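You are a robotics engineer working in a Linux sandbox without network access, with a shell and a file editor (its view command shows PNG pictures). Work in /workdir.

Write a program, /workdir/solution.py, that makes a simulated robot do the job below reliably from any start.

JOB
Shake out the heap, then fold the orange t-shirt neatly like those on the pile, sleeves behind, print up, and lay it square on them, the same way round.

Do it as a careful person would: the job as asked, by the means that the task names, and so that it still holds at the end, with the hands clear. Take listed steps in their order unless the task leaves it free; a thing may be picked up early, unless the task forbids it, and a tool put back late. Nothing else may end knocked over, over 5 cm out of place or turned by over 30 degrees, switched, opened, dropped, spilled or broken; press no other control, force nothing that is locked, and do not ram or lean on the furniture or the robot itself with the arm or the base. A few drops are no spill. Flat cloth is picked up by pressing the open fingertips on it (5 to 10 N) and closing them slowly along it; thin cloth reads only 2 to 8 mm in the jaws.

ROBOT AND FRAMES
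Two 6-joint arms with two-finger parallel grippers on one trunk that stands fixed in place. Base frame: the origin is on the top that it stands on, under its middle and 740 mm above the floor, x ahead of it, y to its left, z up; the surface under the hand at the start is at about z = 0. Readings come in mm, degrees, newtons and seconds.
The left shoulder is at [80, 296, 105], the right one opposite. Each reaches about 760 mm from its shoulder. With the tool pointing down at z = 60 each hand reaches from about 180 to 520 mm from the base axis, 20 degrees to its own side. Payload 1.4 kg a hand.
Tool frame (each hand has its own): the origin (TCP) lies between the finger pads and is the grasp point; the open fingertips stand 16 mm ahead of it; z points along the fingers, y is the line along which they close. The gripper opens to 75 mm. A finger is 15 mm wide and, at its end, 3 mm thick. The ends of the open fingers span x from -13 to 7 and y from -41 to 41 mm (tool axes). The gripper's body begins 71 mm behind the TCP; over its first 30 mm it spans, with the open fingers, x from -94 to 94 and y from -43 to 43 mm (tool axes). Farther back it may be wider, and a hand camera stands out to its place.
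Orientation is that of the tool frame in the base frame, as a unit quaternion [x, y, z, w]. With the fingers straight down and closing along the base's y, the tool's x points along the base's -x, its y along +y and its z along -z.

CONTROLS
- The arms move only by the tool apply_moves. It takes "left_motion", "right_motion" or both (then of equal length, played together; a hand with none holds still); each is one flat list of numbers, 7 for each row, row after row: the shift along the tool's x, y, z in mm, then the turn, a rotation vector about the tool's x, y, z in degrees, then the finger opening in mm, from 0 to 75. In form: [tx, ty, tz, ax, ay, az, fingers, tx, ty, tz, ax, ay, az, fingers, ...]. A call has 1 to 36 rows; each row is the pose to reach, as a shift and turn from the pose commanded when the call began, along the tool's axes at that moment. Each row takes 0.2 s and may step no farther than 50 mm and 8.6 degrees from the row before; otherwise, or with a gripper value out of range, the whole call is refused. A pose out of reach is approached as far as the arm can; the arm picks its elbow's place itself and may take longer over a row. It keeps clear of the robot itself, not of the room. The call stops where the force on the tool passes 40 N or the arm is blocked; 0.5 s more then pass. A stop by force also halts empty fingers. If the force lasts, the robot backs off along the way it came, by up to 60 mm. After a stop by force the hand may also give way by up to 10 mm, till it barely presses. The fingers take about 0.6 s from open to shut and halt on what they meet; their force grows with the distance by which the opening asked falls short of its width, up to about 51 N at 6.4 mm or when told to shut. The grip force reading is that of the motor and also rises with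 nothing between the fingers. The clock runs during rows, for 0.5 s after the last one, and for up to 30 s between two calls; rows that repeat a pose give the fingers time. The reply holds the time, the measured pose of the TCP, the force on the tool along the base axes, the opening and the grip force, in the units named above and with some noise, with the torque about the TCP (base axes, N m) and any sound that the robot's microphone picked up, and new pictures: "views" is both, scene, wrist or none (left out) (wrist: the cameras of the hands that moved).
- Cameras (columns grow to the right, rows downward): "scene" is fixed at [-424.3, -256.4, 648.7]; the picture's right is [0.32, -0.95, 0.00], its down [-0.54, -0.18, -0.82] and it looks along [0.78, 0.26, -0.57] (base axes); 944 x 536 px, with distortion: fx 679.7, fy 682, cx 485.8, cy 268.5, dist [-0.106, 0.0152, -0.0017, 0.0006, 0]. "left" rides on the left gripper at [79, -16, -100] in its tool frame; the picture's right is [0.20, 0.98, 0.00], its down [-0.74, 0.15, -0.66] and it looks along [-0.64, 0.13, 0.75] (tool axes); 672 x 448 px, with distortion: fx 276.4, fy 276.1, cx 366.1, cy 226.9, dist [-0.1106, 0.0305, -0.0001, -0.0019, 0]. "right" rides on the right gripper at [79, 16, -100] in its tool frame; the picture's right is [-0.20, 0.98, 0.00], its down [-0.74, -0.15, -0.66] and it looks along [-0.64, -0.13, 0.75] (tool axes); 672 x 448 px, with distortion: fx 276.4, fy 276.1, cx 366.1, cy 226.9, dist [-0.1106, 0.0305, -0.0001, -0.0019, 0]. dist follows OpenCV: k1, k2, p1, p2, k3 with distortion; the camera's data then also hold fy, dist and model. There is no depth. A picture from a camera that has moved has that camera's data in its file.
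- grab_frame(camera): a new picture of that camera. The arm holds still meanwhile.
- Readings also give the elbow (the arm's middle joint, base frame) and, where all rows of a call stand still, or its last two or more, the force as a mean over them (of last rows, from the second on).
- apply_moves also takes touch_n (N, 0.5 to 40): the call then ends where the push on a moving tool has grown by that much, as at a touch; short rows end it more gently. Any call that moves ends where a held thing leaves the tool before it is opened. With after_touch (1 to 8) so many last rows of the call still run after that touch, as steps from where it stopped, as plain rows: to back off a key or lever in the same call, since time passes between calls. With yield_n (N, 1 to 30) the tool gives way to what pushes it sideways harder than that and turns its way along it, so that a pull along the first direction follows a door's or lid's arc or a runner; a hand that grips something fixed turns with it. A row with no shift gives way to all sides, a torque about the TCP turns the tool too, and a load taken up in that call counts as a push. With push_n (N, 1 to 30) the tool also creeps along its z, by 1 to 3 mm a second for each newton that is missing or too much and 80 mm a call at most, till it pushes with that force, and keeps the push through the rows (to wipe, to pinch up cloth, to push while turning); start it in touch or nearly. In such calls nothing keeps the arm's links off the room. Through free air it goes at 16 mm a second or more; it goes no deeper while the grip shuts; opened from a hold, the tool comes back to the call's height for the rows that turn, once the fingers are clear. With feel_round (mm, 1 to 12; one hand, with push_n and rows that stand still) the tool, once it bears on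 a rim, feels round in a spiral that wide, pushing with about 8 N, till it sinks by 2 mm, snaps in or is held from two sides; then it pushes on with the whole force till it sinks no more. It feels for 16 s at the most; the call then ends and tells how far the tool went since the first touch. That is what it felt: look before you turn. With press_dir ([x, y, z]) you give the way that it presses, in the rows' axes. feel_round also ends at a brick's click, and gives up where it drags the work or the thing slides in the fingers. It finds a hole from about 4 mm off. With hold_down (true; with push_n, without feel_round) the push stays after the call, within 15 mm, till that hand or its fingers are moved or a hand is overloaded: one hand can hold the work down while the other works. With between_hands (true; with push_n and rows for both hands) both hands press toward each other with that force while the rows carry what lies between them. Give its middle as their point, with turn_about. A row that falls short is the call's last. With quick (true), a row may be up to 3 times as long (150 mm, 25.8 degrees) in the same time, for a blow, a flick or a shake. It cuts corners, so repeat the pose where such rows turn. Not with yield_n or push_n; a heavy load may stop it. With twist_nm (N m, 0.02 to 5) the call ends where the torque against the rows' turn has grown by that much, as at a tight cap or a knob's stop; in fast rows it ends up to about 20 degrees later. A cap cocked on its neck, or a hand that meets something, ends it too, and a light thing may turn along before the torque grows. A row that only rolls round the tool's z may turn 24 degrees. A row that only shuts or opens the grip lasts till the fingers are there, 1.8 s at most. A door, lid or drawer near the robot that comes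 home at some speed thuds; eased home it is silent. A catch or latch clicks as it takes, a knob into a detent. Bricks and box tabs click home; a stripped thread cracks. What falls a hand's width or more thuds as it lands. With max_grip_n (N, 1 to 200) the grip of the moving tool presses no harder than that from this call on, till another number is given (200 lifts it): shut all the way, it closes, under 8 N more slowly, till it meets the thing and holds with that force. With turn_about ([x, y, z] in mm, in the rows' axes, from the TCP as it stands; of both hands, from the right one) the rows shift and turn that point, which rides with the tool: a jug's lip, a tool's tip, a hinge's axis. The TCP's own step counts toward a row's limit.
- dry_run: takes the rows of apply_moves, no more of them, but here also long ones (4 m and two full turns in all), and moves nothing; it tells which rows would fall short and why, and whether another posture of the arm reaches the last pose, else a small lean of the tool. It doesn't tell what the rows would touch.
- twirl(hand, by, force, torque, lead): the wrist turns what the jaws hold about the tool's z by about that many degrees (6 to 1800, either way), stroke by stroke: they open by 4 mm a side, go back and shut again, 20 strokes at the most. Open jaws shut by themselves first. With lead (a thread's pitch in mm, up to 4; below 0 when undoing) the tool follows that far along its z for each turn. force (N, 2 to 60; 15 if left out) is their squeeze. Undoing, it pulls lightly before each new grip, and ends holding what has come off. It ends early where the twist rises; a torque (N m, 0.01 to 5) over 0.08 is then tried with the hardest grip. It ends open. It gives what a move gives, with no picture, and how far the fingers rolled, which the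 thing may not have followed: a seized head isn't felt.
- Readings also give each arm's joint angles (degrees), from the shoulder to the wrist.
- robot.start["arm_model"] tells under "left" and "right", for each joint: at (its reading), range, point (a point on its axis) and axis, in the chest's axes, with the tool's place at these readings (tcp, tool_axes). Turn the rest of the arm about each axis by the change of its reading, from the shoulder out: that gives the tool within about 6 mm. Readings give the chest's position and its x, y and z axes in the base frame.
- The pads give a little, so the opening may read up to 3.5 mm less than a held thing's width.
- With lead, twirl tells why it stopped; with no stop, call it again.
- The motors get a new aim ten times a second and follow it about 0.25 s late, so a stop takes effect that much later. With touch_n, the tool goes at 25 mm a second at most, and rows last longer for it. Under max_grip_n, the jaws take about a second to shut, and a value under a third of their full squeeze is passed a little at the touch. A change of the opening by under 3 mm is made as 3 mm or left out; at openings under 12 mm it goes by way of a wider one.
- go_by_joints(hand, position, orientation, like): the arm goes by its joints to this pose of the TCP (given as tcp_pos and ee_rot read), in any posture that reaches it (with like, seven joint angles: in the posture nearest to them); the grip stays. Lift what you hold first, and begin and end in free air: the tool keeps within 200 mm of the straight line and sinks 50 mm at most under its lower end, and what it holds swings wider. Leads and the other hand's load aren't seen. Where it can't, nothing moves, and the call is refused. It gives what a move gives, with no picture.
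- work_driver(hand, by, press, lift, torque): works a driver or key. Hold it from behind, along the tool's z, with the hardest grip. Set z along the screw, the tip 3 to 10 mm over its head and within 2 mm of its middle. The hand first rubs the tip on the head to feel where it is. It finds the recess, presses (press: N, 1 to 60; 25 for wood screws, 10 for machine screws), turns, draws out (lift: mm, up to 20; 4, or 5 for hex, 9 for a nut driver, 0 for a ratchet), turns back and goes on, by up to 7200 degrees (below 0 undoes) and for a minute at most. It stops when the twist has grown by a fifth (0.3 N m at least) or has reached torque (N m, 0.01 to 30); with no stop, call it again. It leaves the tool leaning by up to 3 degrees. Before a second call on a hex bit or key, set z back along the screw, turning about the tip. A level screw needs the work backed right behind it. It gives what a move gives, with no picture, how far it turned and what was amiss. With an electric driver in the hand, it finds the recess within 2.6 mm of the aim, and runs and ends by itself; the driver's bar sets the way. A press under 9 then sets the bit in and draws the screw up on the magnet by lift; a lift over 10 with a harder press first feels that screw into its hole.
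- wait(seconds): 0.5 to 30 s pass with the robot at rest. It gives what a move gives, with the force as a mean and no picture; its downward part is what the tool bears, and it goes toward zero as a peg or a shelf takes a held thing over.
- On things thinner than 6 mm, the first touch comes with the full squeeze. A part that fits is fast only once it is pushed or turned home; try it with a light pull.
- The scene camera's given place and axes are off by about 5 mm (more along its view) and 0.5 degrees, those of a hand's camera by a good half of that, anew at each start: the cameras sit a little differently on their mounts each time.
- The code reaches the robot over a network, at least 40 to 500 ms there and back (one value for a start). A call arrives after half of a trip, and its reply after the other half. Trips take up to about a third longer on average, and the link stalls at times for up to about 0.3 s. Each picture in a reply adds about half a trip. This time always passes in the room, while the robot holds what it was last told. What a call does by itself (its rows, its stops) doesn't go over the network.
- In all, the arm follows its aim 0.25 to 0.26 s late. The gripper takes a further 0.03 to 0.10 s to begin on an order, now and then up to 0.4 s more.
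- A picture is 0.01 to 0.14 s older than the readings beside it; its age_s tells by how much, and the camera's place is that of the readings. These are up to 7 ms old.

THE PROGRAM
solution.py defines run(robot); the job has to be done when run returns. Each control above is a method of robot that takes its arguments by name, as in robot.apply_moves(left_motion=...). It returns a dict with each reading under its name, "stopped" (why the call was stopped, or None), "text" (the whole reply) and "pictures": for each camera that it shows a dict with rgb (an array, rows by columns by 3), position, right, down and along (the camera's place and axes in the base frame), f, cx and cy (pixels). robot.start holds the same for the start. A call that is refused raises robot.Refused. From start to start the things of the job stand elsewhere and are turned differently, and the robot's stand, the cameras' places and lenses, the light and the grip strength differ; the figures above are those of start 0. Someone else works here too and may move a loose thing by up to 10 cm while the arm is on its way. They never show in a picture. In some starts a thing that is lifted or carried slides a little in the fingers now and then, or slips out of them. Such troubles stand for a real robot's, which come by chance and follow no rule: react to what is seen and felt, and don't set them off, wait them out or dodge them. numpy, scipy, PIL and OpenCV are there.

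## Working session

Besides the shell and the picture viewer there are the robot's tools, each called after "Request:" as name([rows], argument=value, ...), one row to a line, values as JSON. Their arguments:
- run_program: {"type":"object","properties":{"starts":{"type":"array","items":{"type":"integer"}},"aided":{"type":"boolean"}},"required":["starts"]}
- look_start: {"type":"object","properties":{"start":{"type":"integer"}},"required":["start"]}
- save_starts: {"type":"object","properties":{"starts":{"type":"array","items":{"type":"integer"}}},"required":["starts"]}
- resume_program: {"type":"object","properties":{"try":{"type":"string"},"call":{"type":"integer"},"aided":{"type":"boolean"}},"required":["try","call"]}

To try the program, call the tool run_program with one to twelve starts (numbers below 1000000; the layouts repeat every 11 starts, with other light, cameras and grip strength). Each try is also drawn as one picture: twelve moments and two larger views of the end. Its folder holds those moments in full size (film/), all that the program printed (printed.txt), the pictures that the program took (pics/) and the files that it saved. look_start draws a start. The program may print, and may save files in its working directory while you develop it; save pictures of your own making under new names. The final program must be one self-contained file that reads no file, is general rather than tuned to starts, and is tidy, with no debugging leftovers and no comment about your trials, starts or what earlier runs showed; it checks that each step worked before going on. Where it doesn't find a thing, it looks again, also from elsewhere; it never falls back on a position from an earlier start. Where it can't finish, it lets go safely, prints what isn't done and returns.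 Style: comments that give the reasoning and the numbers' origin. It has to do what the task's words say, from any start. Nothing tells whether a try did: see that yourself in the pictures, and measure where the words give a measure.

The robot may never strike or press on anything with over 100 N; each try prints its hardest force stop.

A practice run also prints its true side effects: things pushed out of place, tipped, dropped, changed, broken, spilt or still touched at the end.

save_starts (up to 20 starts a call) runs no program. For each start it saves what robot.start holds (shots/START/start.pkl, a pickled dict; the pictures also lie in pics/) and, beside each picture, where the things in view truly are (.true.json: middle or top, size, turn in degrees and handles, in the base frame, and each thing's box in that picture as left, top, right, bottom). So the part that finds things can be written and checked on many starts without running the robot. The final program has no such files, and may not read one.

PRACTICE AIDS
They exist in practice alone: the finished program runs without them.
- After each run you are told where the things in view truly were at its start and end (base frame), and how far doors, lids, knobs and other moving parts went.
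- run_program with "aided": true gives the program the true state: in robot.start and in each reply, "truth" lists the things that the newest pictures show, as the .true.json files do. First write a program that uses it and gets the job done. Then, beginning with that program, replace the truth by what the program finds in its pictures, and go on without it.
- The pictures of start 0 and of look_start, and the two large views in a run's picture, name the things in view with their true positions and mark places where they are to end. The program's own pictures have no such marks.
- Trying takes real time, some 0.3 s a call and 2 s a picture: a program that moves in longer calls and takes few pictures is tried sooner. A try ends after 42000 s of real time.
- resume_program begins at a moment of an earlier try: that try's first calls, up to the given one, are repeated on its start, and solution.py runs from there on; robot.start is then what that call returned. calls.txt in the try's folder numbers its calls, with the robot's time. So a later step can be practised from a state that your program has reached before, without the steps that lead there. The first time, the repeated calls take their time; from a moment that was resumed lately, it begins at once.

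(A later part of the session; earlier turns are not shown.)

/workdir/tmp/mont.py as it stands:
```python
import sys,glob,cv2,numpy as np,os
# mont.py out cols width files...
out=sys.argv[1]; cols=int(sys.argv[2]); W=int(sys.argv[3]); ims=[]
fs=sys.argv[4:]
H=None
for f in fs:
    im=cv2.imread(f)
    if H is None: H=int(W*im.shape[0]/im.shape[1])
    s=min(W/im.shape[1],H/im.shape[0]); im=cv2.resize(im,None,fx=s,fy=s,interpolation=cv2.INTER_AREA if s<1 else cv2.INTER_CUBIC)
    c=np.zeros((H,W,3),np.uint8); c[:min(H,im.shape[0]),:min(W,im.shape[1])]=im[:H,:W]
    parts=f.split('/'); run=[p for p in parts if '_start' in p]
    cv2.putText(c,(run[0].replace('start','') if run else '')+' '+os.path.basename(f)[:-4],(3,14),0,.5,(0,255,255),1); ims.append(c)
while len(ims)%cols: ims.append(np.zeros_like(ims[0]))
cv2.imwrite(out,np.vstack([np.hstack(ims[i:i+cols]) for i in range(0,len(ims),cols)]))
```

View /workdir/start0/pics/000_scene.png

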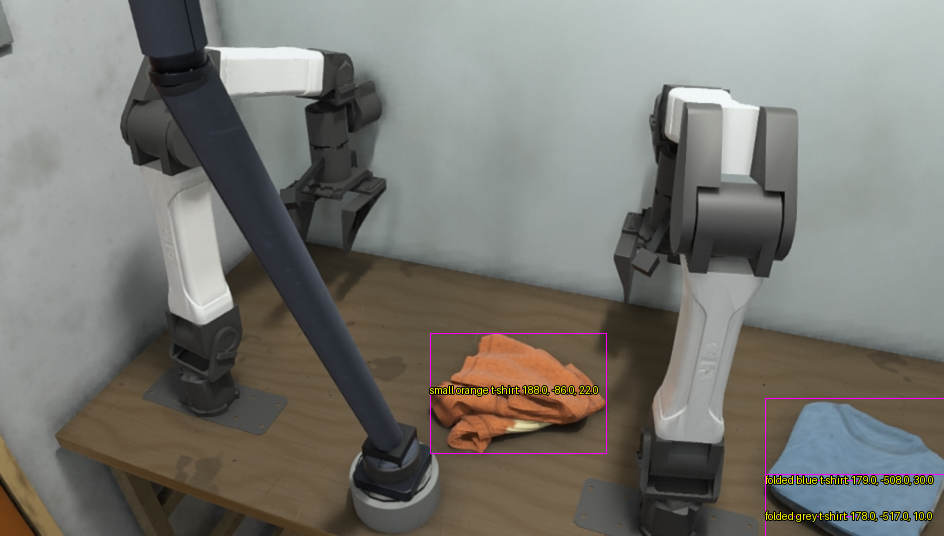

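```bash
cd /workdir && ls runs/017_start5 runs/017_start2 && python3 tmp/mont.py tmp/m.jpg 4 480 $(ls runs/017_start5/v*.jpg runs/017_start2/v*.jpg | head -20) && cat runs/017_start5/log.txt | cut -c1-220 | head -120
```

```text
runs/017_start2:
calib.pkl
calls.txt
film
film.png
h07_fold2.jpg
h08_half.jpg
h08_packet.jpg
h09_towA.jpg
h09_towA_r.jpg
h09_towB.jpg
h09_towB_r.jpg
h10_end.jpg
h11_end.jpg
log.txt
pics
printed.txt
solution.py
v01.pkl
v01_trail.jpg
v02.pkl
v02_trail.jpg
v03.pkl
v03_spread.jpg
v04.pkl
v04_spread.jpg
v05.pkl
v05_hem.jpg
v06.pkl
v06_side-84.jpg
v07.pkl
v07_fold1.jpg
v08.pkl
v08_strip.jpg
v09.pkl
v09_packet.jpg
v10.pkl
v10_end.jpg
v11.pkl
v11_end.jpg

runs/017_start5:
calib.pkl
calls.txt
film
film.png
h04_fold2.jpg
h05_half.jpg
h05_packet.jpg
h06_towA.jpg
h06_towA_r.jpg
h06_towB.jpg
h06_towB_r.jpg
h07_end.jpg
h08_end.jpg
h09_end.jpg
log.txt
pics
printed.txt
solution.py
v01.pkl
v01_trail.jpg
v02.pkl
v02_spread.jpg
v03.pkl
v03_side-84.jpg
v04.pkl
v04_fold1.jpg
v05.pkl
v05_strip.jpg
v06.pkl
v06_packet.jpg
v07.pkl
v07_end.jpg
v08.pkl
v08_end.jpg
v09.pkl
v09_end.jpg
variant tMD
#1 go_by 0 rows t=0.9 wall=2 
#2 go_by 0 rows t=1.9 wall=4 
#3 apply 14 rows t=5.6 wall=14  | l [306. 242. 210.] F[-0.  0. -0.] o75.0 g0 | r [ 307. -242.  211.] F[ 1. -0. -0.] o75.0 g0
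#4   truth {'top_z': 56.0, 'own_corners': [[147.0, -4.0, 2.0], [89.0, -75.0, 10.0], [89.0, -159.0, 15.0], [268.0, -50.0, 1.0]], 'lies_open': 0.24, 'neck': [128.0, -191.0, 7.0]}
#5   truth {'top_z': 56.0, 'own_corners': [[147.0, -4.0, 2.0], [89.0, -75.0, 10.0], [89.0, -159.0, 15.0], [268.0, -50.0, 1.0]], 'lies_open': 0.24, 'neck': [128.0, -191.0, 7.0]}
#6 apply 20 rows t=11.5 wall=32  | l [349. 291. 204.] F[ 1.  0. -0.] o75.0 g0 | r [ 349. -291.  204.] F[-1.  2. -1.] o75.0 g0
#7   truth {'top_z': 56.0, 'own_corners': [[147.0, -4.0, 2.0], [89.0, -75.0, 10.0], [89.0, -159.0, 15.0], [268.0, -50.0, 1.0]], 'lies_open': 0.24, 'neck': [128.0, -191.0, 7.0]}
#8   truth {'top_z': 56.0, 'own_corners': [[147.0, -4.0, 2.0], [89.0, -75.0, 10.0], [89.0, -159.0, 15.0], [268.0, -50.0, 1.0]], 'lies_open': 0.24, 'neck': [128.0, -191.0, 7.0]}
#9 apply 11 rows t=15.3 wall=44  | l [261. 129. 314.] F[ 0.  0. -0.] o75.0 g0 | r [ 262. -129.  315.] F[-0. -1.  0.] o75.0 g0
#10   truth {'top_z': 56.0, 'own_corners': [[147.0, -4.0, 2.0], [89.0, -75.0, 10.0], [89.0, -159.0, 15.0], [268.0, -50.0, 1.0]], 'lies_open': 0.24, 'neck': [128.0, -191.0, 7.0]}
#11   truth {'top_z': 56.0, 'own_corners': [[147.0, -4.0, 2.0], [89.0, -75.0, 10.0], [89.0, -159.0, 15.0], [268.0, -50.0, 1.0]], 'lies_open': 0.24, 'neck': [128.0, -191.0, 7.0]}
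#12   truth {'top_z': 56.0, 'own_corners': [[147.0, -4.0, 2.0], [89.0, -75.0, 10.0], [89.0, -159.0, 15.0], [268.0, -50.0, 1.0]], 'lies_open': 0.24, 'neck': [128.0, -191.0, 7.0]}
calib 1070 444.0 464.0 -756.0 {'left': array([0.1, 0.2], dtype=float32), 'right': array([0.2, 0.2], dtype=float32), 'scene': array([0.2, 0.2], dtype=float32)}
  after None hem 4.8 W 236 area 28728 ends 247 False
  view 1 trail call 12 area 28728 unseen 0
#13 apply 25 rows t=27.2 wall=78  | l [ 112. -151.   98.] F[-1.  1. -0.] o41.2 g0 | r [ 232. -306.  241.] F[1. 0. 1.] o41.0 g0
#14 apply 5 rows t=29.5 wall=157  | l [ 115. -153.   17.] F[1. 3. 6.] o39.8 g0
#15 apply 8 rows t=32.0 wall=273  | l [ 115. -156.   16.] F[ 1. -1.  3.] o4.0 g21
#16 apply 18 rows t=36.4 wall=391  | l [248.  16. 501.] F[-1.  0. -2.] o3.8 g20
#17 apply 6 rows t=39.2 wall=442  | l [248.  16. 501.] F[-0.  0. -1.] o3.8 g21
#18 apply 18 rows t=43.7 wall=524  | l [251. 217.  41.] F[ 0. -1.  0.] o3.5 g20
#19 apply 5 rows t=45.5 wall=555  | l [249. 220. 108.] F[-2.  0. -1.] o30.2 g0
#20 apply 15 rows t=49.4 wall=569  | l [261. 127. 314.] F[ 0.  0. -0.] o75.0 g0 | r [ 261. -130.  314.] F[-0. -0.  0.] o74.8 g0
#21 wait 0 rows t=50.8 wall=572 
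#22   truth {'top_z': 37.0, 'own_corners': [[212.0, -91.0, 2.0], [207.0, 42.0, 10.0], [251.0, 235.0, 17.0], [291.0, -94.0, 11.0]], 'lies_open': 0.46, 'neck': [161.0, 102.0, 21.0]}
#23   truth {'top_z': 37.0, 'own_corners': [[212.0, -91.0, 2.0], [207.0, 42.0, 10.0], [251.0, 235.0, 17.0], [291.0, -94.0, 11.0]], 'lies_open': 0.46, 'neck': [161.0, 102.0, 21.0]}
  after trail hem 6.0 W 235 area 52748 ends 416 False
  view 2 spread call 23 area 52748 unseen 0
#24 apply 24 rows t=58.3 wall=587  | l [229. 302.  79.] F[ 1. -0.  0.] o40.0 g0 | r [299. -83.  77.] F[ 0. -0.  0.] o39.8 g0
#25 apply 4 rows t=60.0 wall=600  | l [228. 302.  16.] F[ 0. -1.  3.] o40.0 g0 | r [300. -81.  20.] F[1. 1. 7.] o39.8 g0
#26 apply 8 rows t=62.5 wall=648  | l [228. 302.  16.] F[-2. -1.  7.] o3.2 g17 | r [300. -82.  20.] F[-0. -0.  4.] o3.8 g17
#27 apply 11 rows t=65.6 wall=710  | l [279. 196. 369.] F[ 0. -1.  2.] o3.0 g16 | r [ 276. -186.  380.] F[-1.  0. -2.] o3.8 g16
#28 apply 2 rows t=68.1 wall=756  | l [281. 226. 373.] F[-0. -3. -0.] o3.0 g16 | r [ 277. -219.  383.] F[-1.  5.  1.] o3.8 g16
#29 apply 1 rows t=69.1 wall=777  | l [280. 220. 372.] F[ 1. -1.  2.] o3.0 g16 | r [ 277. -212.  383.] F[ 1.  0. -3.] o3.8 g16
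span 422.6941928472514
#30 apply 22 rows t=74.5 wall=868  | l [182. 220.  34.] F[-2.  1. -0.] o3.0 g15 | r [ 181. -208.   32.] F[1. 2. 1.] o3.8 g16
#31 apply 5 rows t=76.3 wall=893  | l [177. 224. 102.] F[-0.  0. -1.] o30.5 g0 | r [ 178. -213.   98.] F[-0. -1. -2.] o29.8 g0
#32 apply 23 rows t=81.8 wall=906  | l [261. 128. 315.] F[ 0. -2. -1.] o73.5 g0 | r [ 260. -129.  315.] F[-2.  1. -1.] o74.8 g0
#33 wait 0 rows t=83.1 wall=909 
#34   truth {'top_z': 44.0, 'own_corners': [[373.0, -106.0, 2.0], [321.0, 176.0, 2.0], [199.0, 139.0, 28.0], [184.0, -215.0, 11.0]], 'lies_open': 0.64, 'neck': [98.0, 1.0, 4.0]}
#35   truth {'top_z': 44.0, 'own_corners': [[373.0, -106.0, 2.0], [321.0, 176.0, 2.0], [199.0, 139.0, 28.0], [184.0, -215.0, 11.0]], 'lies_open': 0.64, 'neck': [98.0, 1.0, 4.0]}
  flat: yoke 1.6 print 2060 up True length 275
  notch 3 gap 284 [32.6 28.9]
  after spread hem 2.5 W 284 area 77660 ends 430 True
  view 3 side-84 call 35 area 77660 unseen 0
cost 14.754898707314585
#36 apply 36 rows t=93.0 wall=926  | l [125.  98.  76.] F[-0.  0.  1.] o33.5 g0 | r [324. -31. 156.] F[-0. -1. -0.] o33.8 g0
#37 apply 12 rows t=96.5 wall=932  | l [125.  98.  76.] F[ 0. -0.  1.] o33.5 g0 | r [323. 126.  78.] F[3. 4. 2.] o33.8 g0
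#38 apply 4 rows t=98.2 wall=943  | l [124.  97.  19.] F[-1.  0.  6.] o33.5 g0 | r [327. 130.  28.] F[0. 4. 4.] o33.8 g0
#39 apply 8 rows t=100.7 wall=990  | l [126.  90.  18.] F[0. 0. 6.] o2.8 g58 | r [326. 128.  28.] F[-1. -0.  2.] o3.5 g24
#40 apply 19 rows t=105.7 wall=1069  | l [252. 109. 337.] F[ 0.  0. -1.] o2.8 g58 | r [250. -98. 345.] F[-0. -0. -2.] o3.5 g24
#41 apply 2 rows t=110.1 wall=1131  | l [252. 190. 339.] F[-0. -3.  0.] o2.8 g58 | r [ 249. -183.  348.] F[1. 1. 1.] o3.5 g24
#42 apply 1 rows t=111.2 wall=1144  | l [253. 186. 338.] F[-1. -2.  0.] o2.8 g58 | r [ 248. -178.  347.] F[-0.  0. -1.] o3.5 g24
span 346.25917970564495
#43 apply 4 rows t=112.9 wall=1167  | l [253. 186. 338.] F[-0. -1. -1.] o2.8 g58 | r [ 248. -178.  347.] F[-0.  0.  0.] o3.5 g24
#44 apply 24 rows t=118.6 wall=1254  | l [379. 202.  28.] F[ 1. -1.  1.] o2.8 g58 | r [ 379. -149.   28.] F[-2.  0.  2.] o3.5 g23
#45 apply 5 rows t=120.5 wall=1282  | l [379. 204.  95.] F[-1.  1. -1.] o30.0 g0 | r [ 380. -154.   93.] F[-1. -1. -1.] o29.5 g0
#46 apply 26 rows t=126.6 wall=1295  | l [260. 127. 313.] F[-1. -1. -2.] o75.0 g0 | r [ 262. -127.  314.] F[-1.  1. -2.] o73.5 g0
#47 wait 0 rows t=127.9 wall=1296 
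#48   truth {'top_z': 31.0, 'own_corners': [[164.0, -154.0, 10.0], [384.0, -135.0, 3.0], [297.0, 145.0, 5.0], [121.0, 135.0, 3.0]], 'lies_open': 0.76, 'neck': [308.0, 221.0, 2.0]}
#49   truth {'top_z': 31.0, 'own_corners': [[164.0, -154.0, 10.0], [384.0, -135.0, 3.0], [297.0, 145.0, 5.0], [121.0, 135.0, 3.0]], 'lies_open': 0.76, 'neck': [308.0, 221.0, 2.0]}
strip half 95 length 389 misfit 1.2 way -1 bow 1.9 [224. 293. 267. 240. 243. 244.] print 4184.0 94.54475734910838
cost 1.1656644947988362e-11
  view 4 fold1 call 49 area 92396 unseen 0
#50 apply 23 rows t=135.5 wall=1311  | l [226. 203.  80.] F[ 0. -1.  0.] o33.0 g0 | r [ 229. -136.   77.] F[0. 0. 0.] o33.5 g0
#51 apply 4 rows t=137.2 wall=1324  | l [226. 203.  19.] F[-2. -0.  6.] o33.0 g0 | r [ 230. -135.   20.] F[-2.  2. 10.] o33.5 g0
#52 apply 8 rows t=139.7 wall=1369  | l [229. 203.  18.] F[-0.  0.  7.] o3.2 g22 | r [ 231. -135.   20.] F[0. 0. 6.] o4.0 g7
#53 apply 9 rows t=142.3 wall=1414  | l [359. 201. 152.] F[-0.  0. -1.] o3.2 g21 | r [ 329. -137.  114.] F[-2. -1. -1.] o2.2 g58
#54   truth {'top_z': 148.0, 'own_corners': [[309.0, -151.0, 52.0], [384.0, -131.0, 2.0], [293.0, 143.0, 7.0], [310.0, 153.0, 22.0]], 'lies_open': 0.3, 'neck': [377.0, 225.0, 74.0]}
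#55 apply 11 rows t=145.9 wall=1473  | l [238. 192.  38.] F[1. 0. 3.] o3.2 g22 | r [ 233. -137.   29.] F[2. 1. 0.] o2.2 g58
#56 apply 7 rows t=148.2 wall=1501  | l [233. 198. 104.] F[ 2. -3.  1.] o28.2 g0 | r [ 231. -140.   97.] F[-0.  0. -1.] o27.8 g0
#57 apply 23 rows t=153.8 wall=1510  | l [260. 127. 315.] F[1. 1. 2.] o75.0 g0 | r [ 260. -128.  315.] F[-1.  0. -2.] o74.8 g0
#58 wait 0 rows t=155.1 wall=1513 
#59   truth {'top_z': 25.0, 'own_corners': [[260.0, -154.0, 2.0], [384.0, -131.0, 2.0], [291.0, 141.0, 2.0], [307.0, 148.0, 3.0]], 'lies_open': 0.58, 'neck': [298.0, 224.0, 2.0]}
#60   truth {'top_z': 25.0, 'own_corners': [[260.0, -154.0, 2.0], [384.0, -131.0, 2.0], [291.0, 141.0, 2.0], [307.0, 148.0, 3.0]], 'lies_open': 0.58, 'neck': [298.0, 224.0, 2.0]}
strip half 101 length 385 misfit 1.3 way 0 bow 2.6 [176. 178. 179. 182. 186. 187.] print 4308.0 96.05385981194613
cost 183.20130256681938
  view 5 strip call 60 area 68488 unseen 0
#61 apply 32 rows t=164.9 wall=1531  | l [387.  49.  75.] F[-2.  2. -2.] o41.0 g0 | r [232.  30.  77.] F[-2. -2.  0.] o41.0 g0
#62 apply 4 rows t=167.1 wall=1559  | l [390.  46.  23.] F[ 2. -1.  4.] o40.0 g0 | r [233.  34.  25.] F[-1. -0.  6.] o39.0 g0
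#63 apply 8 rows t=169.7 wall=1618  | l [388.  49.  22.] F[-2.  2.  2.] o4.0 g13 | r [238.  35.  26.] F[1. 1. 3.] o4.2 g18
#64 apply 14 rows t=173.7 wall=1705  | l [ 389. -108.   91.] F[-4.  3. -2.] o4.0 g13 | r [ 235. -124.   98.] F[1. 1. 0.] o4.0 g17
#65   truth {'top_z': 105.0, 'own_corners': [[250.0, -171.0, 2.0], [396.0, -171.0, 1.0], [302.0, -61.0, 1.0], [320.0, -53.0, 3.0]], 'lies_open': 0.33, 'neck': [307.0, 28.0, 2.0]}
#66 apply 11 rows t=177.4 wall=1789  | l [ 392. -268.   29.] F[ 0. -2.  2.] o4.0 g12 | r [ 241. -284.   34.] F[2. 0. 3.] o4.0 g17
#67 apply 5 rows t=179.3 wall=1832  | l [ 392. -265.   74.] F[ 1. -2. -0.] o28.2 g0 | r [ 235. -287.   98.] F[1. 1. 0.] o28.0 g0
#68 apply 32 rows t=186.8 wall=1850  | l [262. 127. 316.] F[1. 0. 2.] o74.8 g0 | r [ 260. -127.  314.] F[-0.  0. -1.] o74.5 g0
#69 wait 0 rows t=188.2 wall=1853 
#70   truth {'top_z': 52.0, 'own_corners': [[273.0, -277.0, 1.0], [405.0, -280.0, 1.0], [304.0, -196.0, 2.0], [322.0, -189.0, 3.0]], 'lies_open': 0.34, 'neck': [316.0, -113.0, 2.0]}
#71   truth {'top_z': 52.0, 'own_corners': [[273.0, -277.0, 1.0], [405.0, -280.0, 1.0], [304.0, -196.0, 2.0], [322.0, -189.0, 3.0]], 'lies_open': 0.34, 'neck': [316.0, -113.0, 2.0]}
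#72 apply 14 rows t=192.8 wall=1863  | l [233. 305. 241.] F[ 0. -1.  1.] o74.8 g0 | r [ 216. -330.  181.] F[-1. -0. -1.] o74.5 g0
#73 wait 0 rows t=194.1 wall=1865 
#74   truth {'top_z': 52.0, 'own_corners': [[273.0, -277.0, 1.0], [405.0, -280.0, 1.0], [304.0, -196.0, 2.0], [322.0, -189.0, 3.0]], 'lies_open': 0.34, 'neck': [316.0, -113.0, 2.0]}
#75 apply 4 rows t=196.4 wall=1871  | l [232. 305. 241.] F[ 0. -0.  0.] o74.8 g0 | r [ 378. -353.  219.] F[-2.  1. -2.] o74.5 g0
#76 wait 0 rows t=197.7 wall=1873 
#77   truth {'top_z': 52.0, 'own_corners': [[273.0, -277.0, 1.0], [405.0, -280.0, 1.0], [304.0, -196.0, 2.0], [322.0, -189.0, 3.0]], 'lies_open': 0.34, 'neck': [316.0, -113.0, 2.0]}
packet [ 327.8 -225.1] 89 [220.4 189.1] fill 0.92
#78   truth {'top_z': 52.0, 'own_corners': [[273.0, -277.0, 1.0], [405.0, -280.0, 1.0], [304.0, -196.0, 2.0], [322.0, -189.0, 3.0]], 'lies_open': 0.34, 'neck': [316.0, -113.0, 2.0]}
tow plan cost 417 lead 180
  view 6 packet call 78 area 38500 unseen 0
#79 apply 17 rows t=203.4 wall=1887  | l [231. 306. 241.] F[0. 0. 1.] o59.8 g0 | r [ 318. -337.  102.] F[-1. -0.  1.] o58.0 g0
#80 apply 5 rows t=205.2 wall=1890  | r [ 319. -339.   31.] F[ 1. -2.  5.] o57.8 g0
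#81 apply 4 rows t=206.9 wall=1897  | r [ 324. -317.   31.] F[ 1. -4.  2.] o58.0 g0
#82 apply 8 rows t=209.3 wall=1936  | r [ 318. -326.   15.] F[2. 0. 1.] o3.5 g59
grip at 93 planned 98
    [ 331.4 -369.8] 71 -269
    [ 333.3 -420.8] 71 -269
    [ 330.  -469.8] 71 -270
    [ 318.  -514.1] 71 -275
    [ 284.5 -554.7] 71 -286
    [ 256.  -564.5] 71 -296
    [ 219.3 -561.3] 71 -311
    [ 192.9 -549.5] 71 -322
    [ 168.5 -530.7] 66 -335
    [ 148.4 -508. ] 61 -347
    [ 132.6 -485.1] 57 -358
#83 apply 9 rows t=211.9 wall=1998  | r [ 319. -482.   81.] F[-2.  1. -1.] o3.5 g58
#84   truth {'top_z': 105.0, 'own_corners': [[284.0, -396.0, 1.0], [391.0, -479.0, 1.0], [327.0, -365.0, 3.0], [346.0, -365.0, 3.0]], 'lies_open': 0.31, 'neck': [362.0, -293.0, 2.0]}
#85   truth {'top_z': 105.0, 'own_corners': [[284.0, -396.0, 1.0], [391.0, -479.0, 1.0], [327.0, -365.0, 3.0], [346.0, -365.0, 3.0]], 'lies_open': 0.3, 'neck': [362.0, -293.0, 2.0]}
#86 apply 23 rows t=218.4 wall=2173  | r [ 202. -567.   80.] F[ 0.  2. -0.] o3.5 g58
```

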